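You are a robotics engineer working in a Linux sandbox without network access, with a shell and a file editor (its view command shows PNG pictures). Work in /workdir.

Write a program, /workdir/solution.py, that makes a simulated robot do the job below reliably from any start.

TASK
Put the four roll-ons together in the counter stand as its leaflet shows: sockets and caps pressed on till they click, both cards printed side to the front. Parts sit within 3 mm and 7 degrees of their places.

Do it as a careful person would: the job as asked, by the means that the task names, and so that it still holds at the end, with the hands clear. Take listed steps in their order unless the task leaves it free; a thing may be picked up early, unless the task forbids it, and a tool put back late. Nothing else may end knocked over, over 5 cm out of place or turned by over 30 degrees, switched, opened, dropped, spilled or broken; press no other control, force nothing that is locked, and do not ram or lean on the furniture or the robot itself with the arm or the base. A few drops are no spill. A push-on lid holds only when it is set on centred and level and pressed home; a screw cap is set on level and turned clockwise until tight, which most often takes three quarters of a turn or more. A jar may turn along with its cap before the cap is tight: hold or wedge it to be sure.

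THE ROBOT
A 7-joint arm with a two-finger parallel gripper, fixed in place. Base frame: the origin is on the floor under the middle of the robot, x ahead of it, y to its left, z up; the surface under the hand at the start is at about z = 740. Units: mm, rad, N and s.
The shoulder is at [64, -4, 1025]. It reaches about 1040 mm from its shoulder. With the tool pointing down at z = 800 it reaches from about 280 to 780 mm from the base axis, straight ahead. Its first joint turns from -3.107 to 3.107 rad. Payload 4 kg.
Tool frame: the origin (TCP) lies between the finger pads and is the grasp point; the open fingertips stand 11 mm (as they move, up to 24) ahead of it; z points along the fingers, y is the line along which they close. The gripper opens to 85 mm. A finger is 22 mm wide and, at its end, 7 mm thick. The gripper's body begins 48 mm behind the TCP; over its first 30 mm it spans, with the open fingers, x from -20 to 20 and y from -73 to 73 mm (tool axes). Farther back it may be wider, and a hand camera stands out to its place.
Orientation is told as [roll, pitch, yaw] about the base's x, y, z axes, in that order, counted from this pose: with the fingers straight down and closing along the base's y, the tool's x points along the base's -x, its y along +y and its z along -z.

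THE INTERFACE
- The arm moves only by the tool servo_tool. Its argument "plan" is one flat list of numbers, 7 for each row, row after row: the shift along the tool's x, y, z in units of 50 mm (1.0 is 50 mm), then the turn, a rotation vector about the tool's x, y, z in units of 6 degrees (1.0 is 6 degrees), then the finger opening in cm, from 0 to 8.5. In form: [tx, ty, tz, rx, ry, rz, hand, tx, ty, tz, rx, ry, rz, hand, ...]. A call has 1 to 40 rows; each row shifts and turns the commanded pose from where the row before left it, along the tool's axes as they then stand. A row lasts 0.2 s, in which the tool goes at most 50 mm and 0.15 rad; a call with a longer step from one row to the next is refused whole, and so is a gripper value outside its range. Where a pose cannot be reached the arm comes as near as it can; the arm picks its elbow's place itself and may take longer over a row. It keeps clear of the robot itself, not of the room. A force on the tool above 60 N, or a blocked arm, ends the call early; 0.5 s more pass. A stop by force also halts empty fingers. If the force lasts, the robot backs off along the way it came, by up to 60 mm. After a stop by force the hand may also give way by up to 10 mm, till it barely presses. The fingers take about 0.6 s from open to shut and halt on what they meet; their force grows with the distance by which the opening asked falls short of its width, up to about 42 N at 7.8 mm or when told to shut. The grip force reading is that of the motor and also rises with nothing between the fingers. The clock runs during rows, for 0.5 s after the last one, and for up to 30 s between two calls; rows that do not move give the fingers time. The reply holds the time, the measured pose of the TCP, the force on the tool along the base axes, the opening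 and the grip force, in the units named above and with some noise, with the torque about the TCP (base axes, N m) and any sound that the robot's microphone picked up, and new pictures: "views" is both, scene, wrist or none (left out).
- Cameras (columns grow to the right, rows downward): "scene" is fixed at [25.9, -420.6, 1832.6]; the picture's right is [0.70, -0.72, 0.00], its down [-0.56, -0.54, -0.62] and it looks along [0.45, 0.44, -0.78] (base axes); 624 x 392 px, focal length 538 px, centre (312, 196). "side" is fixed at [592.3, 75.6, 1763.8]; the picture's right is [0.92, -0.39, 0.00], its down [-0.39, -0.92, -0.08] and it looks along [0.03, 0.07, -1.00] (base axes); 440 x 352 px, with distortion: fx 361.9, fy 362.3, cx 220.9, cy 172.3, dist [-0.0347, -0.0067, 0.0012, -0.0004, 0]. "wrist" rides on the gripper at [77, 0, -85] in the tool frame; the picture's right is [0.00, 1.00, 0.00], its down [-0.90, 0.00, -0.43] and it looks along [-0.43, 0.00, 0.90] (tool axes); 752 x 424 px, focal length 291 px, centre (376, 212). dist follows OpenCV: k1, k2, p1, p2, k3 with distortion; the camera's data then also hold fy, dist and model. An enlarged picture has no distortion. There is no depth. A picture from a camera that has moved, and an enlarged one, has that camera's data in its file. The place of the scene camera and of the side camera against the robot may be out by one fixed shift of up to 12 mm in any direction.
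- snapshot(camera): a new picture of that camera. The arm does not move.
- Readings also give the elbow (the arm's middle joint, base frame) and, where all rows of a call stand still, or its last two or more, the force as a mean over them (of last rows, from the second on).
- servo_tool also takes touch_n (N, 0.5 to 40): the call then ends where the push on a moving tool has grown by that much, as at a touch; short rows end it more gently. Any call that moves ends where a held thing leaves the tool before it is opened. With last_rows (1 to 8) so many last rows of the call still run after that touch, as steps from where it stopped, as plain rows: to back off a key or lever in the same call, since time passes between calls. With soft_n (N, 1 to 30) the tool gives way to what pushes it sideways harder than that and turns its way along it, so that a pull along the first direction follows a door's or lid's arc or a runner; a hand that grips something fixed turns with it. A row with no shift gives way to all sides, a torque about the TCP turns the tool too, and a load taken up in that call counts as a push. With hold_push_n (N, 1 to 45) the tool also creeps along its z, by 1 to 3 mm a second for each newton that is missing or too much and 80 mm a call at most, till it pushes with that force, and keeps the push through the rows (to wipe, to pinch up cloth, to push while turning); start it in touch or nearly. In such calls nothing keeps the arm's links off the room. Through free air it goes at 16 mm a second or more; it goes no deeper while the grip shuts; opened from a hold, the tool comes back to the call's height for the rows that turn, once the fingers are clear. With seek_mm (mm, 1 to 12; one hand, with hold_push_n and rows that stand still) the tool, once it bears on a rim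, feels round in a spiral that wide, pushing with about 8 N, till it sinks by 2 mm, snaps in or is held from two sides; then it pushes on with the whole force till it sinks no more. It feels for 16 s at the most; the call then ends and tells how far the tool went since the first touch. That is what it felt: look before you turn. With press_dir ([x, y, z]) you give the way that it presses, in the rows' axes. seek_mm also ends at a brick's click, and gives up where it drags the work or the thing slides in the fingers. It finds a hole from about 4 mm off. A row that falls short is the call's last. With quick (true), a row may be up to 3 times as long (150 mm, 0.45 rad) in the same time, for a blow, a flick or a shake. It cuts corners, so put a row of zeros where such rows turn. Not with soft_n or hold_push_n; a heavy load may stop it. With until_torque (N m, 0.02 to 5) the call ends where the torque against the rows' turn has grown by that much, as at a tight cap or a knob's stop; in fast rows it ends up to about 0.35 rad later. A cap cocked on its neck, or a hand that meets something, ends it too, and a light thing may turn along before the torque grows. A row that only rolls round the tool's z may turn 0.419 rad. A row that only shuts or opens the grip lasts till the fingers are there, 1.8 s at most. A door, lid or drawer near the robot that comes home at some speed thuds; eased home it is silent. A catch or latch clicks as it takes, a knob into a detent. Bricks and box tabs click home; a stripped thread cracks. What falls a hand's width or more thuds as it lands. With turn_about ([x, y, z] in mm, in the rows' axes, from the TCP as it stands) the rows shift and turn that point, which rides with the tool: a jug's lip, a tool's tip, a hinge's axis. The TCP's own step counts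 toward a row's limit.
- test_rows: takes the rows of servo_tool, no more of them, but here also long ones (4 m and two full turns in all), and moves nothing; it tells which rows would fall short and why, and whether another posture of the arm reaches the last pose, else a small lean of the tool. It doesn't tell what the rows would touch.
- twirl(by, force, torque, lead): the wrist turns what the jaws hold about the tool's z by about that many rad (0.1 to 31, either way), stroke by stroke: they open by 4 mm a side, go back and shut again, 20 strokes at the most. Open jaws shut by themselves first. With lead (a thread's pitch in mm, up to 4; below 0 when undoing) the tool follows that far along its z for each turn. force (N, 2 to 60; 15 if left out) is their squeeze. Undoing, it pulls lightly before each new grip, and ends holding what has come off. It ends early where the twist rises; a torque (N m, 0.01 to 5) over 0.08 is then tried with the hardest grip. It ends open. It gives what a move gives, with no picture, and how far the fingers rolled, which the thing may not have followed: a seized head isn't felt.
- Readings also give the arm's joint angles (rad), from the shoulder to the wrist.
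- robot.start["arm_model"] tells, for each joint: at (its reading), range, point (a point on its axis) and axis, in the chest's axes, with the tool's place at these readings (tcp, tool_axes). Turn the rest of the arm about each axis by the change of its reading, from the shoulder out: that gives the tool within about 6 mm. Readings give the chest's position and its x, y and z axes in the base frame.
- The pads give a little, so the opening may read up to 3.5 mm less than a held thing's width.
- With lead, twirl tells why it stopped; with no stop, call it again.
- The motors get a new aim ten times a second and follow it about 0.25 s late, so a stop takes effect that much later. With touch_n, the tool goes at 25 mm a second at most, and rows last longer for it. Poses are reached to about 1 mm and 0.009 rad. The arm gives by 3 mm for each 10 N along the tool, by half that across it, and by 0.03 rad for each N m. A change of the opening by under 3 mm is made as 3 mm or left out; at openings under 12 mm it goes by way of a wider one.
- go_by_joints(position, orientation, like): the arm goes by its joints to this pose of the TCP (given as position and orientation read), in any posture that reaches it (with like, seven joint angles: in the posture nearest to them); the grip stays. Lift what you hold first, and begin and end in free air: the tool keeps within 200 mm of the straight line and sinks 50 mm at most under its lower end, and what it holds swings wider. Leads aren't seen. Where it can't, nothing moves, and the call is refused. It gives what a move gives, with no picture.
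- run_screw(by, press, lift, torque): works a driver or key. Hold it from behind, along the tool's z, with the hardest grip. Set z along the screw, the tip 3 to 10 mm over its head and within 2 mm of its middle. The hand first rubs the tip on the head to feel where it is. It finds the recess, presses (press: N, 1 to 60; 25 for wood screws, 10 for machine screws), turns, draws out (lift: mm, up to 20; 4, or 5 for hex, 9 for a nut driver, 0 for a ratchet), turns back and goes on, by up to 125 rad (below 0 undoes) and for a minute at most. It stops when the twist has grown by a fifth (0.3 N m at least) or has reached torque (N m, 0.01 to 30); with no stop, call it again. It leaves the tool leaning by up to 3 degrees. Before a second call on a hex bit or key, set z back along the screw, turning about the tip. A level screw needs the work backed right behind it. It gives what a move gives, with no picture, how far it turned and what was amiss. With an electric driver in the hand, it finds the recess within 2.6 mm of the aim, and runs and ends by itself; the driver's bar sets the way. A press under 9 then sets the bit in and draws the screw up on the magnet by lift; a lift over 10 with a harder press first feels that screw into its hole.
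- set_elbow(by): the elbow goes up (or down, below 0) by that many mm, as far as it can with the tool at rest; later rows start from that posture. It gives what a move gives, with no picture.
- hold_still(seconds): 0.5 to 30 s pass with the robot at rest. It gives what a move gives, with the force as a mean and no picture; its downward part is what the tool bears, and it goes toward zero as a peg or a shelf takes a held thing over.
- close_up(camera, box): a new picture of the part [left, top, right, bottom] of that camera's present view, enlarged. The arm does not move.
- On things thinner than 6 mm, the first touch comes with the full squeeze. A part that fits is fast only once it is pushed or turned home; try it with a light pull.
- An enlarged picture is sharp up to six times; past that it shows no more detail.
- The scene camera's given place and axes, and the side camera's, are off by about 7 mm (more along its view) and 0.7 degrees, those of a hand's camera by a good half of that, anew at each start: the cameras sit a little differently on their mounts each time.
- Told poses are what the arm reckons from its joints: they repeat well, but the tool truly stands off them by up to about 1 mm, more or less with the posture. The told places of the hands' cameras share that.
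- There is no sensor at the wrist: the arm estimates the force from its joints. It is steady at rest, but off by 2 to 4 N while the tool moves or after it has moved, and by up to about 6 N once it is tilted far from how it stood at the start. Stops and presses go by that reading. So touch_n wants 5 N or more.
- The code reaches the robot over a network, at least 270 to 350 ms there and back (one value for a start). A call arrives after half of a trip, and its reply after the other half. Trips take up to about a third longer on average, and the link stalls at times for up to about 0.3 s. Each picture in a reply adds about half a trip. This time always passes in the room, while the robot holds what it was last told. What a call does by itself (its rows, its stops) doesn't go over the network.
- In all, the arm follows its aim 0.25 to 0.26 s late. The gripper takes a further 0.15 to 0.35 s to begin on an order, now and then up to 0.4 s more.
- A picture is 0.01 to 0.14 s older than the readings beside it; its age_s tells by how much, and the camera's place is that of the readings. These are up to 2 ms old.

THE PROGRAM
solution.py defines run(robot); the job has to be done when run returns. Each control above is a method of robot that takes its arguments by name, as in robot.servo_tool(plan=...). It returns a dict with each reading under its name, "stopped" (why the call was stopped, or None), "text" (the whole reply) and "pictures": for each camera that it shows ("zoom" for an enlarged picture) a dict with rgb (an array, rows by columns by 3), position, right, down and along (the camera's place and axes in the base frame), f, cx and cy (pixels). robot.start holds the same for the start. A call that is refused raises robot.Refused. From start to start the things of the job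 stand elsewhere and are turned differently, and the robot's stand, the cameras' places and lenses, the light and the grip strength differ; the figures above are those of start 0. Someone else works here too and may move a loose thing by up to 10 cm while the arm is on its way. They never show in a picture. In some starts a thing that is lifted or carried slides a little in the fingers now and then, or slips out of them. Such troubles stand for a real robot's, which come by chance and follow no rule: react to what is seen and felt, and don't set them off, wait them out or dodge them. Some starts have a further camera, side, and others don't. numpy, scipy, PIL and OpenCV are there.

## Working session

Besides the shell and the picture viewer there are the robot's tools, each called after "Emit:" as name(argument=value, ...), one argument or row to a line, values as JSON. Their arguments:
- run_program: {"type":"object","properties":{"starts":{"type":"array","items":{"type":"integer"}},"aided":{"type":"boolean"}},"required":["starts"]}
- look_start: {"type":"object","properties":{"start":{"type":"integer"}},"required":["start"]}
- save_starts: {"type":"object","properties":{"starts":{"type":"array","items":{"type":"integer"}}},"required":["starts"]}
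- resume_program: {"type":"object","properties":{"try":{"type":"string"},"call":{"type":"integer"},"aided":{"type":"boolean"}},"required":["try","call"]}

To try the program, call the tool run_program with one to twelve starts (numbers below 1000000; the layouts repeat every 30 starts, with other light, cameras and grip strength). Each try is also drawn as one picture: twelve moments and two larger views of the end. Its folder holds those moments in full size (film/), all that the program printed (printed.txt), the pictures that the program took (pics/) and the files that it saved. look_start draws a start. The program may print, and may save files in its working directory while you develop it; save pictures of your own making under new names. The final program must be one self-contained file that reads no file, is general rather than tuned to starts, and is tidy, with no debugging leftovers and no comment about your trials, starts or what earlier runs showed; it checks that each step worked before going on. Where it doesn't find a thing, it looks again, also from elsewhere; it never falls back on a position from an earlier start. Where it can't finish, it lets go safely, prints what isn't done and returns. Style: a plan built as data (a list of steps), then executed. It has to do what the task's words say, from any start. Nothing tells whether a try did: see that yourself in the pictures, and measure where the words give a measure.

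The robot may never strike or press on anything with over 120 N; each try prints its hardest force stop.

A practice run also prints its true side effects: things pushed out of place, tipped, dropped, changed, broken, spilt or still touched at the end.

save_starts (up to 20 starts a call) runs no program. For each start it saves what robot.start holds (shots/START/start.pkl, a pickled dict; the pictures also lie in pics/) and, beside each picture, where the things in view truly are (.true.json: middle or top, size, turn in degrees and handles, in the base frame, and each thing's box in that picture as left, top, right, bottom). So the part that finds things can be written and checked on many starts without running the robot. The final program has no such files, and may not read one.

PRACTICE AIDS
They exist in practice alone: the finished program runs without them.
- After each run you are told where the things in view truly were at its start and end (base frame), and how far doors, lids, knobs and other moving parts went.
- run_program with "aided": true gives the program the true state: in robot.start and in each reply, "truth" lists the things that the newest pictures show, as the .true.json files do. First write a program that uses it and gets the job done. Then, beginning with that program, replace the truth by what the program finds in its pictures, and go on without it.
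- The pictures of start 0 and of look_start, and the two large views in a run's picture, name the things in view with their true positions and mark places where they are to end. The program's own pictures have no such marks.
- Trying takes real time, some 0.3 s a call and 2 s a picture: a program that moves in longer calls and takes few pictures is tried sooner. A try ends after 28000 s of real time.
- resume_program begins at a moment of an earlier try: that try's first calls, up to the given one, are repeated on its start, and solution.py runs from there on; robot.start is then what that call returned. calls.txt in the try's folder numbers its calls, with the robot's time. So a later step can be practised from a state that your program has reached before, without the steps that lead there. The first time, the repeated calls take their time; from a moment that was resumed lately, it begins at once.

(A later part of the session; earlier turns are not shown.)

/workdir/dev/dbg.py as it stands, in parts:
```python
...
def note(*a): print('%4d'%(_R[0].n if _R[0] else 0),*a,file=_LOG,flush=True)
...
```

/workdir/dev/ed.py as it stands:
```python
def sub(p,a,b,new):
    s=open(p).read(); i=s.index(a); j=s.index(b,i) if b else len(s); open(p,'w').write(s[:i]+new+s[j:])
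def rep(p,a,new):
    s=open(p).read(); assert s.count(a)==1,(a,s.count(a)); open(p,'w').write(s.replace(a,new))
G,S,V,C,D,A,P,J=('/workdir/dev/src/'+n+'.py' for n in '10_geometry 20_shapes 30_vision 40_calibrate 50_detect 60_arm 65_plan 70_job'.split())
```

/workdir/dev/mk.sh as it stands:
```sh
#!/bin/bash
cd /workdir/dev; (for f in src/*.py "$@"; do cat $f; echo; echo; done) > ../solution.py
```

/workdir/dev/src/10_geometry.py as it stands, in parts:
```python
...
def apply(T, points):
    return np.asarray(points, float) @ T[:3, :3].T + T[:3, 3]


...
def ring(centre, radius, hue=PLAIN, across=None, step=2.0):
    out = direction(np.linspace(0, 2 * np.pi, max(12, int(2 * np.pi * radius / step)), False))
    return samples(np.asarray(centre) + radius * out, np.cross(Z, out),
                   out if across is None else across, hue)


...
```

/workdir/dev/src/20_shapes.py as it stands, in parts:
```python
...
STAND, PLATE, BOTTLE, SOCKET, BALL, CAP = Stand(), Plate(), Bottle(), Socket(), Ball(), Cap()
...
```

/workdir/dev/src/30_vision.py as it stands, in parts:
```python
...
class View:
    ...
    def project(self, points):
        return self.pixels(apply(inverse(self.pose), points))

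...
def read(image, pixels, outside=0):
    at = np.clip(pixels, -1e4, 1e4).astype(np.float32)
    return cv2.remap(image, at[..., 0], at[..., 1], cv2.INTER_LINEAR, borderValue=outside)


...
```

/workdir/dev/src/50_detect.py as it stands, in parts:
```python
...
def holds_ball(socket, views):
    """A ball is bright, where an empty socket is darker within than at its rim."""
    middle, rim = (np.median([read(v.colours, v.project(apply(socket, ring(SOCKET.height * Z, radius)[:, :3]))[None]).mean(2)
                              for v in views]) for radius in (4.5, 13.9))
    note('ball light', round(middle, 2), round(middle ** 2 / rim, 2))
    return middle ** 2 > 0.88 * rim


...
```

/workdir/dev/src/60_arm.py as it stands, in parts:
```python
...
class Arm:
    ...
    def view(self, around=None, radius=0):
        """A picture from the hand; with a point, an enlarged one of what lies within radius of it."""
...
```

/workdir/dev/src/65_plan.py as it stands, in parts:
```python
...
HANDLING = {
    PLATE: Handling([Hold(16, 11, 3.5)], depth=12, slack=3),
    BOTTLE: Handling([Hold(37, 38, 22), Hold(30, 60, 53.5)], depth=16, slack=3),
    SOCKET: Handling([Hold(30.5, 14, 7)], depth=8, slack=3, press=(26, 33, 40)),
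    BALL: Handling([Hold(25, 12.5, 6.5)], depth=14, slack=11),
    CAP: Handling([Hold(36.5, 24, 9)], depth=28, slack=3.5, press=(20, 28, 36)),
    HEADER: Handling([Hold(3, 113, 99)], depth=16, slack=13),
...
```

```bash
cd /workdir; cat dev/src/50_detect.py; cat dev/dbg.py dev/slip.py dev/digest.py dev/lint.py
```

```text
# ---------------------------------------------------------------- finding things on the table

CELL, RACK_HEIGHT, UNSEEN = 4.0, 31.0, 320.0
GRID = np.stack(np.meshgrid(np.arange(120, 1120, CELL), np.arange(-720, 720, CELL), [0.0], indexing='ij'), -1)[:, :, 0]


def evidence(views, paint, z, excuse):
    """For each cell of the grid at height z, the share of the views in which it has the paint.

    A view in which something else is in the way is excused by that much.
    """
    painted = seen = 0
    for view in views:
        pixels = view.project(GRID + z * Z)
        found, bare, free = (read(mask, pixels) for mask in (view.paints[paint], view.paints['table'], view.free))
        painted, seen = painted + found, seen + excuse * (found + bare) + (1 - excuse) * free
    return painted / np.maximum(seen, 1.3)


@lru_cache(None)
def stencil(outline, turned, angle):
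    """Weights that reward paint within an outline and penalise paint just outside it."""
    size = int((length(np.array(outline)) + 24) / CELL)
    offsets = CELL * np.moveaxis(np.mgrid[-size:size + 1, -size:size + 1, :1], 0, -1)[:, :, 0]
    local = np.abs(apply(frame(turn=-angle * Z), offsets))[..., :2]
    outside = length(local) - outline[0] if turned else (local - outline).max(-1)
    inner, outer = outside < 0, (outside > 8) & (outside < 20)
    return (inner / inner.sum() - outer / outer.sum()).astype(np.float32)


def candidates(shape, views, level, wanted=1.0, height=None, excuse=0.6):
    """The likeliest places of a shape by its paint, as (score, pose); wanted weighs the cells."""
    paint = evidence(views, shape.paint, level + (height or shape.level), excuse * shape.turned)
    angles = [0.0] if shape.turned else np.radians(np.arange(0, 180, 4))
    scores = np.array([cv2.filter2D(paint, -1, stencil(shape.outline, shape.turned, a)) for a in angles])
    best, found = wanted * scores.max(0), []
    while best.max() > 0.2 and len(found) < 7 * shape.count - 2:
        cell = np.unravel_index(best.argmax(), best.shape)
        found.append((best[cell], frame(GRID[cell] + level * Z, angles[scores[:, cell[0], cell[1]].argmax()] * Z)))
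        best[length(GRID - GRID[cell]) < max(24, shape.outline[0] / 2)] = 0
    return found


class Thing:
    def __init__(self, shape, pose):
        self.shape, self.pose = shape, pose

    @property
    def solids(self):
        return [(solid, self.pose) for solid in self.shape.solids]

    @property
    def middle(self):
        return apply(self.pose, self.shape.height / 2 * Z)

    @property
    def size(self):
        return length(np.array([*self.shape.outline, self.shape.height / 2]))

    @property
    def upright(self):
        return not self.shape.turned or tilt_of(self.pose) < 0.3

    def distance(self, points):
        local = apply(inverse(self.pose), points)
        return np.min([solid.distance(local) for solid in self.shape.solids], axis=0)


def showing(shape, place, views):
    """The views in which nothing stands in front of a round part at this place."""
    points = apply(place, ring(shape.level * Z, 0.6 * shape.outline[0])[:, :3])
    return [v for v in views if read(v.paints[shape.paint] + v.paints['table'], v.project(points)[None]).mean() > 0.4]


def identify(shape, place, views, blockers):
    """The best fit of a shape that stands upright near a place that its paint suggests."""
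    if shape.flat:
        starts = [fit(Racked(shape), place @ frame((x, 0, 8)), views, (20, 20, 0, 0.03, 0, 0.3),
                      shape.half / np.array([3, 4.5, 7, 11])).pose for x in (0, -shape.half / 3, shape.half / 3)]
        return best_of(fit(Racked(shape), frame(s[:3, 3], heading(s) * Z), views, (5, 5, 0, 0.03, 0, 0.1), (5, 3, 1.5), blockers)
                       for s in starts)
    if shape.turned:
        views = showing(shape, place, views) or views
    spread = (10, 10, 5 * (shape is BALL), 0, 0, 0.2 * (not shape.turned))
    return fit(shape, place, views, spread, (8, 5, 3, 1.5), blockers)


def painted_middle(spot, paint, views):
    """The middle of the largest body over a spot on the table that has this paint in every view."""
    cells = spot + np.moveaxis(np.mgrid[-36:37:3, -36:37:3, 2:110:3], 0, -1)
    flat = cells.reshape(len(cells), -1, 3)
    painted = sum(read(v.paints[paint], v.project(flat)) for v in views).reshape(cells.shape[:3])
    weight = ndimage.gaussian_filter(painted, 3) * (1 - length((cells - spot)[..., :2]) / 150)
    body = ndimage.label(weight > 0.75 * weight.max())[0]
    return cells[body == body.flat[weight.argmax()]].mean(0)


def holds_ball(socket, views):
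    """A ball is bright, where an empty socket is darker within than at its rim."""
    middle, rim = (np.median([read(v.colours, v.project(apply(socket, ring(SOCKET.height * Z, radius)[:, :3]))[None]).mean(2)
                              for v in views]) for radius in (4.5, 13.9))
    note('ball light', round(middle, 2), round(middle ** 2 / rim, 2))
    return middle ** 2 > 0.88 * rim


def merit(found):
    return (found.share - 0.3) * found.seen ** 0.25


def print_side(card, views, blockers):
    """Above 0 where the print is on the side that the card's pose has it, below 0 where it is not."""
    shape, votes = card.shape, 0
    face = np.stack(np.meshgrid(np.linspace(4 - shape.half, shape.half - 4, 100), 0, np.linspace(25, shape.height - 3, 40)), -1)
    for view in views:
        eye = view.pose[:3, 3]
        facing = -unit(eye - card.middle) @ card.pose[:3, 1]
        points = apply(card.pose, face.reshape(-1, 3) - 1.4 * np.sign(facing) * Y)
        pixels = view.project(points)[None]
        seen = (read(view.free, pixels)[0] > 0.9) & ~hidden(points, eye, blockers, 2)
        if abs(facing) > 0.25 and seen.mean() > 0.25:
            tints = unit(read(view.colours, pixels)[0][seen])
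            printed = np.mean(length(tints - np.median(tints, axis=0)) > 0.12)
            note('print', round(facing, 2), round(seen.mean(), 2), round(printed, 3))
            votes += facing * (1 if printed > 0.025 else -1)
    return votes


def crowding(gaps, wish, softness):
    """The cost of the gaps that each pose leaves, where wish mm would be comfortable."""
    return (np.maximum(wish - gaps.min(1), 0) / softness) ** 2


class Bench:
    """What is known of the table: its edges, the parts, and how high anything else may stand."""
    cells, sides = GRID[::2, ::2], np.array([Y, X, -Y])

    def __init__(self):
        self.level, self.loose, self.built, self.foreign = 740.0, [], {}, None
        self.extents, self.clutter = [], np.full(self.cells.shape[:2], UNSEEN)

    def things(self, *without):
        return [t for t in self.loose + list(self.built.values()) if t not in without]

    def blockers(self, *without):
        return [solid for thing in self.things(*without) for solid in thing.solids]

    def stacked(self, pose):
        """The round parts that stand on one axis with this place."""
        return [t for t in self.things() if t.shape.turned and length((t.pose - pose)[:2, 3]) < 9]

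    def on_stand(self, thing):
        return self.built['stand'].distance(thing.middle * [1, 1, 0] + (self.level + 10) * Z) < 15

    def lacks(self, shape):
        return sum(thing.shape is shape for thing in self.things()) < shape.count

    def carve(self, view):
        """Wherever the table shows, nothing stands in the line of sight."""
        patches = ndimage.label(cv2.erode(cv2.medianBlur(view.paints['table'], 3), np.ones((5, 5))))[0]
        areas = np.bincount(patches.ravel(), patches.ravel() > 0)
        table = (areas > max(areas.max() / 5, 4000))[patches].astype(np.float32)
        for z in np.arange(0, min(UNSEEN, view.pose[2, 3] - self.level - 50), 10):
            free = read(table, view.project(self.cells + (self.level + z) * Z)) > 0.5
            self.clutter[free] = np.minimum(self.clutter[free], z)
        bare = view.on_level(np.argwhere(table)[:, ::-1], self.level)
        self.extents.append((bare[length(bare - view.pose[:3, 3]) < 650] @ self.sides.T).max(0, initial=0))
        self.edges = np.array([np.percentile(e[e > e.max() - 40], 70) for e in np.transpose(self.extents)])
        self.account_for(self.things())

    def account_for(self, things):
        """What stands where these parts are is no clutter."""
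        for thing in things:
            berth, height = (50, RACK_HEIGHT) if thing.shape.flat and thing in self.loose else (16, 0)
            near = thing.distance(self.cells + thing.middle[2] * Z) < berth
            self.clutter[near] = np.minimum(self.clutter[near], height)
        vars(self).pop('room', None)

    @property
    def top(self):
        """Which cells of the fine grid are on the table."""
        return (self.from_walls(GRID) > 10) & (GRID[..., 0] > self.cells[self.clutter == 0, 0].min() + 20)

    @property
    def middle(self):
        return np.array([480, (self.edges[0] - 400) / 2, self.level])

    def from_walls(self, points):
        """The distance from the walls that may rise just behind the table's edges."""
        return (self.edges + 8 - points @ self.sides.T).min(-1)

    @cached_property
    def room(self):
        """The distance to the clutter from each point of a grid over the table; negative within it."""
        heights = np.where(self.clutter < UNSEEN, self.clutter, np.inf)
        solid = np.where(self.from_walls(self.cells) < 25, 0, heights)[..., None] > 2 * CELL * np.arange(60) + CELL
        return 2 * CELL * np.where(solid, 0.5 - ndimage.distance_transform_edt(solid),
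                                   ndimage.distance_transform_edt(~solid) - 0.5)

    def from_clutter(self, points):
        cells = np.moveaxis((points - self.cells[0, 0] - self.level * Z) / (2 * CELL), -1, 0)
        return ndimage.map_coordinates(self.room, cells, order=1, mode='nearest')

    def risk(self, poses, points, without=()):
        """For each pose, how badly the points carried by it crowd what is on the table."""
        points = np.array([apply(pose, points) for pose in poses])
        risk = crowding(self.from_clutter(points), 14, 6)
        firm = [(points[..., 2] - self.level, 7, 2), (self.from_walls(points), 14, 4)]
        for thing in self.things(*without):
            near = length(points - thing.middle) < thing.size + 25
            if near.any():
                firm.append((np.full(near.shape, np.inf), 14, 4))
                firm[-1][0][near] = thing.distance(points[near])
        return risk + sum(crowding(gaps, *ease) + 1000 * (gaps.min(1) < 1) for gaps, *ease in firm)

    def openness(self, target, eye):
        """1 where nothing stands between a spot and the eye, less otherwise."""
        line = np.linspace(target + 45 * unit(eye - target), eye, 30)
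        others = [solid for t in self.things() if t.distance(target) > 5 for solid in t.solids]
        blocked = self.from_clutter(line).min() < 0 or hidden(target[None], eye, others, 5)[0]
        return 0.2 if blocked else 1

    def free_spots(self, *without):
        """Places on the table with room round them, near and far and on either side; the roomiest first."""
        found = []
        for x, y in itertools.product((-110, 20, 130, 240), (-280, 0)):
            spots = self.middle + np.mgrid[x:x + 61:15, y:y + 281:20, :1].reshape(3, -1).T
            around = self.from_clutter(spots[:, None] + ring(10 * Z, 40, step=20)[:, :3]).min(1) + 40
            room = np.min([around, self.from_walls(spots) / 2] + [t.distance(spots) for t in self.things(*without)], axis=0)
            found.append((room.max(), spots[room.argmax()]))
        found.sort(key=lambda f: -f[0])
        return [spot for room, spot in found if room >= min(50, found[0][0])]

    def move_stand(self, pose):
        move = pose @ inverse(self.built['stand'].pose)
        for thing in self.built.values():
            thing.pose = move @ thing.pose

    def follow_stand(self, views):
        """Finds the stand again, with all that is built on it."""
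        stand = self.built['stand']
        load = [(solid, inverse(stand.pose) @ t.pose) for t in self.built.values() if t is not stand for solid in t.shape.solids]
        places = [p @ frame(turn=a * Z) for _, p in candidates(STAND, views, self.level) for a in (0, np.pi)]
        starts = [stand.pose] + [fit(Deck(), p, views, SLIDE_AND_TURN, (16, 10, 6, 3)).pose for p in places]
        found = best_of(fit(STAND, s, views, SLIDE_AND_TURN, (3, 1.5, 0.8), [(solid, s @ T) for solid, T in load]) for s in starts)
        note('follow', round(found.share, 2), found.seen, (inverse(stand.pose) @ found.pose)[:2, 3])
        if found.share > 0.6:
            self.move_stand(found.pose)

    def confirms(self, thing, views):
        found = identify(thing.shape, thing.pose, views, self.blockers(thing, *self.stacked(thing.pose)))
        if found.share < 0.5: note('   unsure', thing.shape.name, thing.middle, round(found.share, 2), found.seen, (found.pose - thing.pose)[:3, 3])
        return found.share > 0.35 and length((found.pose - thing.pose)[:3, 3]) < 6

    def take_stock(self, shapes, views):
        """Looks anew for the loose parts of these shapes, checks that the others are in their places, and maps the clutter."""
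        self.loose = [t for t in self.loose if (self.on_stand(t) if t.shape in shapes else self.confirms(t, views))]
        self.search(shapes, views)
        self.extents, self.clutter[:] = [], UNSEEN
        for view in views:
            self.carve(view)
        if self.foreign is None:
            self.foreign = cv2.resize(self.clutter, GRID.shape[1::-1]) > RACK_HEIGHT
        note('stock', len(self.loose), self.edges, sorted((t.shape.name[:2], *t.pose[:2, 3].round().astype(int).tolist()) for t in self.loose))

    def unexplained(self, shape, views):
        """The views without the known parts that could be taken for this shape."""
        alike = [t for t in self.things() if t.shape.turned and t.shape.coat == shape.coat]
        return [view.without([solid for thing in alike for solid in thing.solids]) for view in views]

    def strays(self, shape, views, near):
        """The spots whose paint may be that of a part gone astray near a point, the likeliest first."""
        views = self.unexplained(shape, views)
        wanted = self.top * (1 - 0.5 * self.foreign) / (1 + length((GRID - near)[..., :2]) / 600)
        looks = [(shape, shape.level)] + [(BALL if shape is BOTTLE else shape, z) for z in (12, 24, 40, 60, 85)]
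        found = [(score, place[:3, 3] + min(z, 85 if look is not BOTTLE else 32) * Z) for look, z in looks
                 for score, place in candidates(look, views, self.level, wanted, z, 0.2)]
        points = []
        for score, point in sorted(found, key=lambda f: -f[0]):
            if len(points) < 5 and all(length((point - other)[:2]) > 30 for other in points):
                note('   stray', shape.name, round(score, 2), point)
                points.append(point)
        return points

    def examine(self, shape, point, views):
        """Enters the part of this shape that lies near a point in whatever way; returns a list of what it entered."""
        views, centre = self.unexplained(shape, views), frame(shape.height / 2 * Z)
        if shape.turned:
            middle = painted_middle(point * [1, 1, 0] + self.level * Z, shape.coat, views)
            slants = [np.cos(up) * way + np.sin(up) * Z for up in degrees(50, 50) for way in direction(degrees(180, 30)[1:])]
            standing = [identify(shape, frame(p * [1, 1, 0] + self.level * Z), views, []).pose @ centre for p in (point, middle)]
            starts = standing + [along(p, axis) for p in (point, middle) for axis in (Z, -Z)]
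            starts += [] if shape is BALL else [along(middle, axis) for axis in slants]
        else:
            starts = [raised(place, z) for z in (8, 24, 40, 56) for _, place in
                      candidates(shape, views, self.level, length((GRID - point)[..., :2]) < 60, z)]
        spread = np.array([8, 8, 8, 0.3, 0.3, 0.2 * (not shape.turned)]) * ((1, 1, 1, 0, 0, 0) if shape is BALL else 1)
        rough = [fit(shape, start @ inverse(centre), views, spread, (8, 5, 3, 2), about=start) for start in starts]
        fine = [fit(shape, f.pose, views, 0.4 * spread, (3, 2, 1.2, 0.8), about=f.pose @ centre) for f in sorted(rough, key=merit)[-8:]]
        for f in sorted(fine, key=merit)[::-1][:3]: note('      ', round(f.share, 2), f.seen, round(merit(f), 1), Thing(shape, f.pose).middle, f.pose[:3, 2].round(2).tolist())
        fine = [f for f in fine if f.share > 0.5 and f.seen > 60]
        if not fine:
            return []
        pose = max(fine, key=merit).pose
        if tilt_of(pose) < 0.05:
            pose = frame(pose[:3, 3], heading(pose) * Z)
            pose[2, 3] = max(pose[2, 3], self.level)
        self.loose.append(Thing(shape, along(pose[:3, 3], pose[:3, 2]) if shape.turned else pose))
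        self.account_for(self.loose[-1:])
        return self.loose[-1:]

    def search(self, shapes, views):
        """Finds the loose parts of these shapes that stand upright, the large and plain ones first."""
        for paint in ('green', 'yellow', 'dark', 'orange', 'white'):
            found = []
            for shape in [s for s in shapes if s.paint == paint and self.lacks(s)]:
                for score, place in candidates(shape, views, self.level, self.top):
                    best = identify(shape, place, views, self.blockers())
                    if best.share > 0.45 and best.seen > 40:
                        found.append((score * best.share * min(best.seen, 200) ** 0.5, Thing(shape, best.pose)))
            for score, thing in sorted(found, key=lambda f: -f[0]):
                spot = thing.middle * [1, 1, 0] + (self.level + 12) * Z
                if self.lacks(thing.shape) and all(t.distance(spot) > 5 for t in self.things()):
                    self.loose.append(thing)
                    thing.score = score  # note
                elif all(t.distance(spot) > 5 for t in self.things()): note('   spare', thing.shape.name, spot, round(score, 1))
# development harness
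import pickle, os, time, traceback
np.set_printoptions(suppress=True, precision=1, linewidth=250)
_LOG=open('notes.txt','w'); _R=[None]
def note(*a): print('%4d'%(_R[0].n if _R[0] else 0),*a,file=_LOG,flush=True)
class Tap:
    def __init__(s, robot): s.r=robot; s.start=robot.start; s.Refused=robot.Refused; s.log=[]; s.n=0; s.truth=[]
    def __getattr__(s, name):
        def call(**kw):
            r=getattr(s.r,name)(**kw); s.n+=1
            s.log.append((name,kw,{k:v for k,v in r.items() if k not in('pictures',)}))
            if 'truth' in r: s.truth=r['truth']
            odd={k:v for k,v in r.items() if 'stopped' not in k and k not in("joints allow a turn about the tool's z of",'mean force','text','t','position','orientation','ft_force','moment','width','finger_force','joint angles','elbow','chest position','chest axes','pictures','arm_model','truth')}
            if r.get('stopped') and 'changed by as much' not in r['stopped']: odd['stopped']=r['stopped']
            for k in('hardest press of base, trunk or arm so far','stops so far'): odd.pop(k,0)
            if odd and odd!={'heard':'snap'} and name in('servo_tool','hold_still','go_by_joints'): note('   !!',r['t'],r['position'],r['width'],odd)
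            return r
        return call
_persist=persist
def _dump(job,tag):
    b=job.bench; T=lambda t:(t.shape.name,t.pose)
    d={k:v for k,v in vars(b).items() if k not in('loose','built','room')}
    pickle.dump((d,[T(t) for t in b.loose],{k:T(t) for k,t in b.built.items()},vars(job.arm.camera),job.arm.aim),open(f'state_{_R[0].n}_{tag}.pk','wb'))
def persist(robot,name,action):
    job=getattr(action,'func',action).__self__
    def act(attempt):
        try: action(attempt)
        except Exception: _dump(job,'trouble'); raise
    return _persist(robot,name,act)
_run=run
def run(robot):
    tap=_R[0]=Tap(robot); t0=time.time()
    try: _run(tap)
    except Exception as e:
        note(traceback.format_exc()); print('EXC',repr(e))
    finally:
        note('end, real',round(time.time()-t0),'cpu',round(time.process_time())); pickle.dump(tap.log,open('calls.pkl','wb'))
# dev only: lets parts go in mid-carry
SLIP_KINDS=(PLATE,BOTTLE,SOCKET,BALL,CAP); SLIP_SEED=0; SKIP_CARDS=False
_rng=[None]; _todo=set(); _mount=Job.mount; _insert=Job.insert; _move=Arm.move; _armed=[None]
def _mount2(self,step,attempt):
    if _rng[0] is None:
        _rng[0]=np.random.default_rng(SLIP_SEED+int(abs(self.arm.robot.start['position'][0])*10))
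        for k in SLIP_KINDS:
            names=[s.name for s in make_plan() if s.shape is k]
            if k is not PLATE or _rng[0].random()<0.6: _todo.add(_rng[0].choice(names))
        note('SLIPS',_todo)
    if SKIP_CARDS and step.shape.flat: return
    _mount(self,step,attempt)
def _insert2(self,step,turn):
    if step.name in _todo: _todo.discard(step.name); _armed[0]=self
    _insert(self,step,turn)
def _move2(self,*goals,step=40,**kw):
    job,_armed[0]=_armed[0],None
    if job is None: return _move(self,*goals,step=step,**kw)
    poses=between(self.aim,goals,step,self.roll); k=int(_rng[0].uniform(0.15,1.1)*len(poses))
    self.send(poses[:max(k-3,1)],0); self.opening=job.grip.width+(20 if job.held.shape is PLATE else 9)
    self.send(poses[max(k-3,1):k+1],5); note('SLIPPED',job.held.shape.name,self.pose[:3,3],k,len(poses))
    raise Trouble('injected slip')
Job.mount,Job.insert,Arm.move=_mount2,_insert2,_move2
import sys,glob,re,collections
for d in sorted(glob.glob(f'/workdir/runs/{sys.argv[1]}_*')):
    step=None; out=[]; gaps=collections.defaultdict(list); sl=collections.defaultdict(list); pr=collections.Counter(); end=''
    for l in open(d+'/notes.txt'):
        w=l.split()
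        if len(w)<2: continue
        k=w[1]
        if k=='====': step=''.join(w[2:-1])+('' if w[-1]=='0' else '#'+w[-1])
        elif k=='gap': gaps[step].append(w[2])
        elif k=='slotted': sl[step].append(w[-1])
        elif k=='press': pr[w[2]]+=1
        elif k in('choose','travel') and float(w[2])>35: out.append(f'{w[0]}:{step} {k} {w[2]}')
        elif k=='found' and float(w[2])<0.6: out.append(f'{w[0]}:{step} found {w[2]}')
        elif k=='seated' and float(w[2])<0.55 and 'ball' not in step: out.append(f'{w[0]}:{step} seated {w[2]}')
        elif k=='stand' and float(w[2])<0.6: out.append(f'{w[0]}:{step} stand {w[2]}/{w[3]}')
        elif k=='card' and float(w[2])<0.7: out.append(f'{w[0]}:{step} card {w[2]}')
        elif k=='ball' and 0.7<float(w[4])<1.15: out.append(f'{w[0]}:{step} light {w[4]}')
        elif k in('TROUBLE','SLIPPED'): out.append(f'{w[0]}:{step} '+' '.join(w[1:]))
        elif k=='spare' and float(w[-1])>4: out.append(f'{w[0]}:spare {w[2]} {w[-1]}')
        elif k=='!!' and not ('left the tool' in l and re.search(r'\] 2[0-2]\.\d \{',l)): out.append(f'{w[0]}:{step} '+l[l.index('{'):].strip()[:110])
        elif k=='end,': end=' '.join(w[2:])
        elif 'Traceback' in l: out.append('TRACEBACK')
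    print(d.split('/')[-1],end,'press',dict(pr),'gaps',{k:v for k,v in gaps.items() if len(v)>1 or k[:2] in('he','ti')},'tops',dict(sl)); print('    '+'; '.join(out))
"""undefined / unused names in solution.py"""
import ast,builtins,sys,re,collections
src=open(sys.argv[1] if len(sys.argv)>1 else '/workdir/solution.py').read(); t=ast.parse(src)
stores=set(); loads=collections.Counter(); attrs=collections.Counter(); defs=[]
for n in ast.walk(t):
    if isinstance(n,ast.Name): (loads.update([n.id]) if isinstance(n.ctx,ast.Load) else stores.add(n.id))
    elif isinstance(n,(ast.FunctionDef,ast.ClassDef)): stores.add(n.name); defs.append(n.name)
    elif isinstance(n,ast.arg): stores.add(n.arg)
    elif isinstance(n,ast.alias): stores.add(n.asname or n.name); defs.append(n.asname or n.name)
    elif isinstance(n,ast.ExceptHandler) and n.name: stores.add(n.name)
    elif isinstance(n,ast.Attribute): (attrs.update([n.attr]) if isinstance(n.ctx,ast.Load) else defs.append(n.attr))
print('undefined',[n for n in loads if n not in stores and not hasattr(builtins,n)])
print('unused',sorted({n for n in list(stores)+defs if n not in loads and n not in attrs and not n.startswith('__')}))
for f in ast.walk(t):
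    if isinstance(f,ast.FunctionDef):
        st={n.id for n in ast.walk(f) if isinstance(n,ast.Name) and isinstance(n.ctx,ast.Store)}|{a.arg for a in f.args.args}
        ld={n.id for n in ast.walk(f) if isinstance(n,ast.Name) and isinstance(n.ctx,ast.Load)}
        if st-ld-{'self','_'}: print('  local',f.name,st-ld-{'self','_'})
own=set(defs)|stores
print('self attrs unknown',sorted({m for m in re.findall(r'(?:self|arm|bench|thing)\.(\w+)',src) if m not in own}))
```

```bash
cd /workdir/dev; grep -n "^def ring" -A8 src/*.py; grep -n "^def read" -A6 src/*.py; cat src/60_arm.py
```

```text
src/10_geometry.py:103:def ring(centre, radius, hue=PLAIN, across=None, step=2.0):
src/10_geometry.py-104-    out = direction(np.linspace(0, 2 * np.pi, max(12, int(2 * np.pi * radius / step)), False))
src/10_geometry.py-105-    return samples(np.asarray(centre) + radius * out, np.cross(Z, out),
src/10_geometry.py-106-                   out if across is None else across, hue)
src/10_geometry.py-107-
src/10_geometry.py-108-
src/10_geometry.py-109-def carried(edges, T):
src/10_geometry.py-110-    turned = (edges[:, :9].reshape(-1, 3, 3) @ T[:3, :3].T).reshape(-1, 9)
src/10_geometry.py-111-    return np.hstack([turned[:, :3] + T[:3, 3], turned[:, 3:], edges[:, 9:]])
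src/30_vision.py:103:def read(image, pixels, outside=0):
src/30_vision.py-104-    at = np.clip(pixels, -1e4, 1e4).astype(np.float32)
src/30_vision.py-105-    return cv2.remap(image, at[..., 0], at[..., 1], cv2.INTER_LINEAR, borderValue=outside)
src/30_vision.py-106-
src/30_vision.py-107-
src/30_vision.py-108-def hidden(points, eye, solids, margin):
src/30_vision.py-109-    """Which points lie behind one of the (solid, pose) pairs."""
# ---------------------------------------------------------------- the arm

SHOULDER = np.array([60.0, 0, 1025])
UPPER_ARM, FOREARM, HAND = 420.8, 314.4, 309.5
DOWN = frame(turn=np.pi * Y)


def tool_frame(position, spin, lean=(0, 0)):
    """The tool spun about the vertical, then leant so that the fingers point along lean."""
    return frame(position, (lean[1], -lean[0], 0)) @ frame(turn=spin * Z) @ DOWN


def bearing(point):
    return np.arctan2(point[1] - SHOULDER[1], point[0] - SHOULDER[0])


def attitude(T, roll=0.0):
    """Position, spin and lean of a tool frame, with the spin nearest to that roll of the wrist."""
    lean = np.arccos(np.clip(-T[2, 2], -1, 1)) * unit(T[:2, 2])
    spin = heading(frame(turn=(-lean[1], lean[0], 0)) @ T @ DOWN)
    near = bearing(T[:3, 3]) + roll - np.pi
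    return np.array([*T[:3, 3], near + wrap(spin - near), *lean])


def reachable(T, margin=1.0):
    """Whether the arm, elbow up, has this pose well away from its limits and singular postures."""
    wrist = T[:3, 3] - HAND * T[:3, 2] - SHOULDER
    span = length(wrist)
    if not 243 + 22 * margin < span < 734 - 10 * margin:
        return False
    upper, fore = (np.arcsin(wrist[2] / span) + way * np.arccos((a ** 2 + span ** 2 - b ** 2) / (2 * a * span))
                   for way, a, b in ((1, UPPER_ARM, FOREARM), (-1, FOREARM, UPPER_ARM)))
    out = unit(wrist * [1, 1, 0])
    x, y, z = (np.cos(fore) * out + np.sin(fore) * Z) @ T[:3, :3]
    bend = (np.sin(fore) * out - np.cos(fore) * Z) @ T[:3, 2] + 0.6 * abs(np.cross(Z, out) @ T[:3, 2])
    roll = max(abs(np.arctan2(y, x)), abs(attitude(T)[3] - bearing(T[:3, 3]) + np.pi))
    return np.cos(upper) > 0.1 * margin and bend > 0.22 * margin and np.arccos(z) < 2.04 - 0.1 * margin and roll < 3.1 - 0.3 * margin


def between(start, goals, step, roll=0.0):
    """Tool frames through the goals, at most step mm and 0.13 rad apart."""
    start, poses = attitude(start, roll), []
    for end in map(attitude, goals):
        count = int(np.ceil(max(length((end - start)[:3]) / step, length((end - start)[3:]) / 0.13, 1e-6)))
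        poses += [tool_frame(at[:3], at[3], at[4:]) for at in np.linspace(start, end, count + 1)[1:]]
        start = end
    return poses


class Arm:
    """Moves the tool between frames and keeps the newest readings.

    Rows count from the commanded pose, which is never told: aim is the estimate of it.
    """

    def __init__(self, robot):
        self.robot, self.camera, self.heard = robot, Camera(), []
        self.take(robot.start)
        self.aim, self.opening = self.pose, min(85.0, self.width)

    def take(self, reply):
        turn = Rotation.from_euler('xyz', reply['orientation']).as_matrix()
        self.pose = frame(reply['position'], turn) @ DOWN
        self.width, self.joints, self.elbow = reply['width'], reply['joint angles'], np.array(reply['elbow'])
        self.roll = self.joints[6]
        self.heard += [reply['heard']] if reply.get('heard') else []
        self.stopped = reply['stopped']

    def send(self, poses, rest, **options):
        """Runs through the poses and rests; tells whether the tool stands at the last one."""
        poses = [self.aim] + poses
        poses += poses[-1:] * rest
        for first in range(0, len(poses) - 1, 40):
            rows = [inverse(a) @ b for a, b in zip(poses[first:first + 40], poses[first + 1:])]
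            plan = [[*row[:3, 3] / 50, *turn_of(row) / np.radians(6), self.opening / 10] for row in rows]
            self.take(self.robot.servo_tool(plan=np.ravel(plan).tolist(), **options))
            error = inverse(poses[first + len(rows)]) @ self.pose
            if self.stopped or length(error[:3, 3]) > 10:
                break
        error = inverse(poses[-1]) @ self.pose
        turned, there = length(turn_of(error)) < 0.02, length(error[:3, 3]) < 2
        if turned and there and not self.stopped:
            self.aim = poses[-1] @ frame(0.25 * error[:3, 3], 0.25 * turn_of(error))
            return True
        self.aim = frame(self.pose[:3, 3], (poses[-1] if turned else self.pose)[:3, :3])
        return False

    def move(self, *goals, step=40, rest=2, **options):
        """Goes through the goals, making up once for falling short; tells whether it got there without a stop."""
        poses = between(self.aim, goals, step, self.roll)
        if self.send(poses, rest, **options):
            return True
        if self.stopped and not (self.opening and 'left the tool' in self.stopped):
            return False
        reached = np.argmin([length((pose - self.pose)[:3, 3]) + 100 * length(turn_of(inverse(pose) @ self.pose)) for pose in poses])
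        return self.send(between(self.aim, poses[reached + 1:] or poses[-1:], step, self.roll), rest, **options)

    def open_to(self, opening):
        self.opening, aim = float(np.clip(opening, 0, 85)), self.aim
        self.send([], 1)
        self.aim = aim

    def raise_elbow(self):
        """Brings the elbow back on top where it has drifted to a side."""
        if abs((self.elbow - SHOULDER) @ np.cross(Z, direction(bearing(apply(self.pose, -HAND * Z))))) > 50:
            self.take(self.robot.set_elbow(by=400))
            self.aim = self.pose

    def unwind(self):
        """Takes the plain posture for the present pose, if the joints are wound against each other."""
        if max(abs(self.joints[2]), abs(self.joints[4])) > 0.9:
            turn = Rotation.from_matrix((self.pose @ DOWN)[:3, :3]).as_euler('xyz')
            self.take(self.robot.go_by_joints(position=self.pose[:3, 3].tolist(), orientation=turn.tolist(),
                                              like=[0, 0.3, 0, 1.6, 0, 0.8, 0]))
            self.aim = self.pose

    def clicked(self):
        return any(word in sound for sound in self.heard for word in ('snap', 'click'))

    def press(self, forces):
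        """Presses down with each force in turn until it clicks, then backs off.

        The arm creeps outward under load, so the push is aimed a little inward.
        """
        way = unit(-Z - 0.25 * direction(bearing(self.pose[:3, 3])))
        for force in forces:
            if not self.clicked():
                self.send([], 4, hold_push_n=force, press_dir=(way @ self.aim[:3, :3]).tolist())
                note('press', force, self.heard)
        self.move(shifted(self.aim, -35 * way), step=12)

    def view(self, around=None, radius=0):
        """A picture from the hand; with a point, an enlarged one of what lies within radius of it."""
        if around is None:
            return View(self.robot.snapshot(camera='wrist')['pictures']['wrist'], self.camera, self.width)
        x, y, z = apply(inverse(self.pose @ CAMERA_IN_TOOL @ self.camera.mount), around)
        size = np.array([752, 424])
        half = size / 2 * np.clip(291 * radius / max(z, 1) / 212, 1 / 6, 1)
        middle = np.clip(size / 2 + 291 * np.array([x, y]) / max(z, 1), half, size - half)
        box = np.round([*middle - half, *middle + half]).astype(int).tolist()
        return View(self.robot.close_up(camera='wrist', box=box)['pictures']['zoom'], self.camera, self.width)
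```

```bash
cd /workdir/dev; cp -r src src_030; python3 - <<'E'
from ed import *
sub(D,'def holds_ball','def merit','''def holds_ball(socket, views):
    """A ball is in part as bright as the socket's rim, where an empty socket is darker all over."""
    def light(view, radii):
        points = np.vstack([ring(SOCKET.height * Z, radius)[:, :3] for radius in radii])
        return read(view.colours, view.project(apply(socket, points))[None]).mean(2)
    ratios = [np.percentile(light(view, (3, 6, 9)), 90) / max(np.median(light(view, (13.9,))), 0.01) for view in views]
    note('ball light', len(ratios), round(float(np.median(ratios)), 2))
    return np.median(ratios) > 0.93


''')
rep(P,'depth=12, slack=3)','depth=12, slack=4.5)')
rep(P,'depth=16, slack=3)','depth=16, slack=7)')
rep(P,'depth=8, slack=3,','depth=8, slack=5,')
rep(P,'depth=28, slack=3.5,','depth=28, slack=6,')
E
sed -i 's/0.7<float(w\[4\])<1.15/0.8<float(w[4])<1.02/' digest.py; ./mk.sh dbg.py; python3 lint.py; grep -h " gap " ../runs/030_*/notes.txt | awk '{print $3}' | sort -n | uniq -c | awk '{printf "%s:%s ",$2,$1}'
```

```text
undefined []
unused ['_', 'os', 'truth']
  local edges {'eye'}
self attrs unknown []
-2.8:1 -1.4:1 -1.2:1 -1.1:1 -1.0:1 -0.8:2 -0.5:2 -0.4:2 -0.3:3 -0.2:5 -0.1:8 -0.0:8 0.0:3 0.1:7 0.2:12 0.3:11 0.4:10 0.5:3 0.9:4 1.1:5 1.2:4 1.3:5 1.4:3 1.5:3 1.6:3 1.7:3 1.8:2 1.9:2 2.7:2 2.8:2 3.1:1 3.4:2 4.4:1 4.6:1 5.4:3 5.5:2 5.8:1 5.9:2 6.0:2 6.1:4 6.2:1 6.3:1 6.4:4 6.7:2 6.9:1 7.0:3 7.1:2 8.0:1 10.2:1 10.7:1 10.9:1 13.8:1 14.4:1 
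```

```bash
cd /workdir; python3 dev/digest.py 030 | tr -d "'"
```

```text
030_start23 real 1062 cpu 120 press {26: 4, 20: 3} gaps {headercard: [-0.0], ticket: [0.4]} tops {headercard: [-0.3, -0.1], ticket: [-6.2, 0.5, 0.8]}
    192:socket1 {stopped: stopped in row 2: the held thing left the tool; the commanded pose is now the measured one}; 423:ticket found 0.51
030_start24 real 1195 cpu 157 press {26: 4, 20: 2} gaps {bottle4: [13.8, 2.7], socket2: [3.1, 3.4, 8.0, 3.4, 2.8], headercard: [-0.3], ticket: [1.8]} tops {headercard: [0.1, -0.3], ticket: [-6.0, 1.0, 0.9]}
    76:bottle3 found 0.01; 84:bottle3 found 0.01; 87:bottle3 TROUBLE the bottle is not where it was; 243:socket3 {stopped: stopped in row 3: the held thing left the tool; the commanded pose is now the measured one}
030_start25 real 1092 cpu 149 press {26: 4, 20: 4} gaps {headercard: [-0.8], ticket: [0.3]} tops {headercard: [0.4, -0.2], ticket: [0.7, 0.8]}
    43:plate found 0.03; 51:plate found 0.02; 53:plate TROUBLE the plate is not where it was
030_start26 real 1099 cpu 167 press {26: 4, 20: 3} gaps {ball4: [14.4, 6.0], headercard: [2.8], ticket: [-0.1]} tops {headercard: [-0.1, -0.3], ticket: [0.9, 0.6]}
    29:lookinground travel 35.8; 75:bottle3 found 0.01; 83:bottle3 found 0.0; 86:bottle3 TROUBLE the bottle is not where it was
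030_start27 real 1120 cpu 134 press {26: 4, 20: 4} gaps {headercard: [2.7], ticket: [0.3]} tops {headercard: [0.4, -0.3], ticket: [0.9, 1.1]}
    43:plate found 0.07; 51:plate found 0.07; 54:plate TROUBLE the plate is not where it was; 244:socket1 {stopped: stopped in row 4: the held thing left the tool; the commanded pose is now the measured one}
030_start28 real 1015 cpu 109 press {26: 4, 20: 4} gaps {headercard: [-0.5], ticket: [-0.1]} tops {headercard: [-0.5, -0.4], ticket: [0.5, 0.6]}
    144:socket2 {stopped: stopped in row 2: the held thing left the tool; the commanded pose is now the measured one}; 252:ball3 light 1.0
030_start29 real 961 cpu 95 press {26: 4, 20: 2} gaps {headercard: [4.4], ticket: [0.1]} tops {headercard: [-0.3, -0.9], ticket: [0.7, 0.6]}
    183:socket1 {stopped: stopped in row 3: the held thing left the tool; the commanded pose is now the measured one}
030_start9 real 1059 cpu 135 press {26: 4, 20: 4} gaps {headercard: [0.9], ticket: [0.4]} tops {headercard: [0.3, -0.3], ticket: [0.8, 1.0]}
    109:bottle4 found 0.0; 176:socket3 {stopped: stopped in row 3: the held thing left the tool; the commanded pose is now the measured one}; 221:socket4 {stopped: stopped in row 4: the held thing left the tool; the commanded pose is now the measured one}; 438:ticket found 0.56
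```

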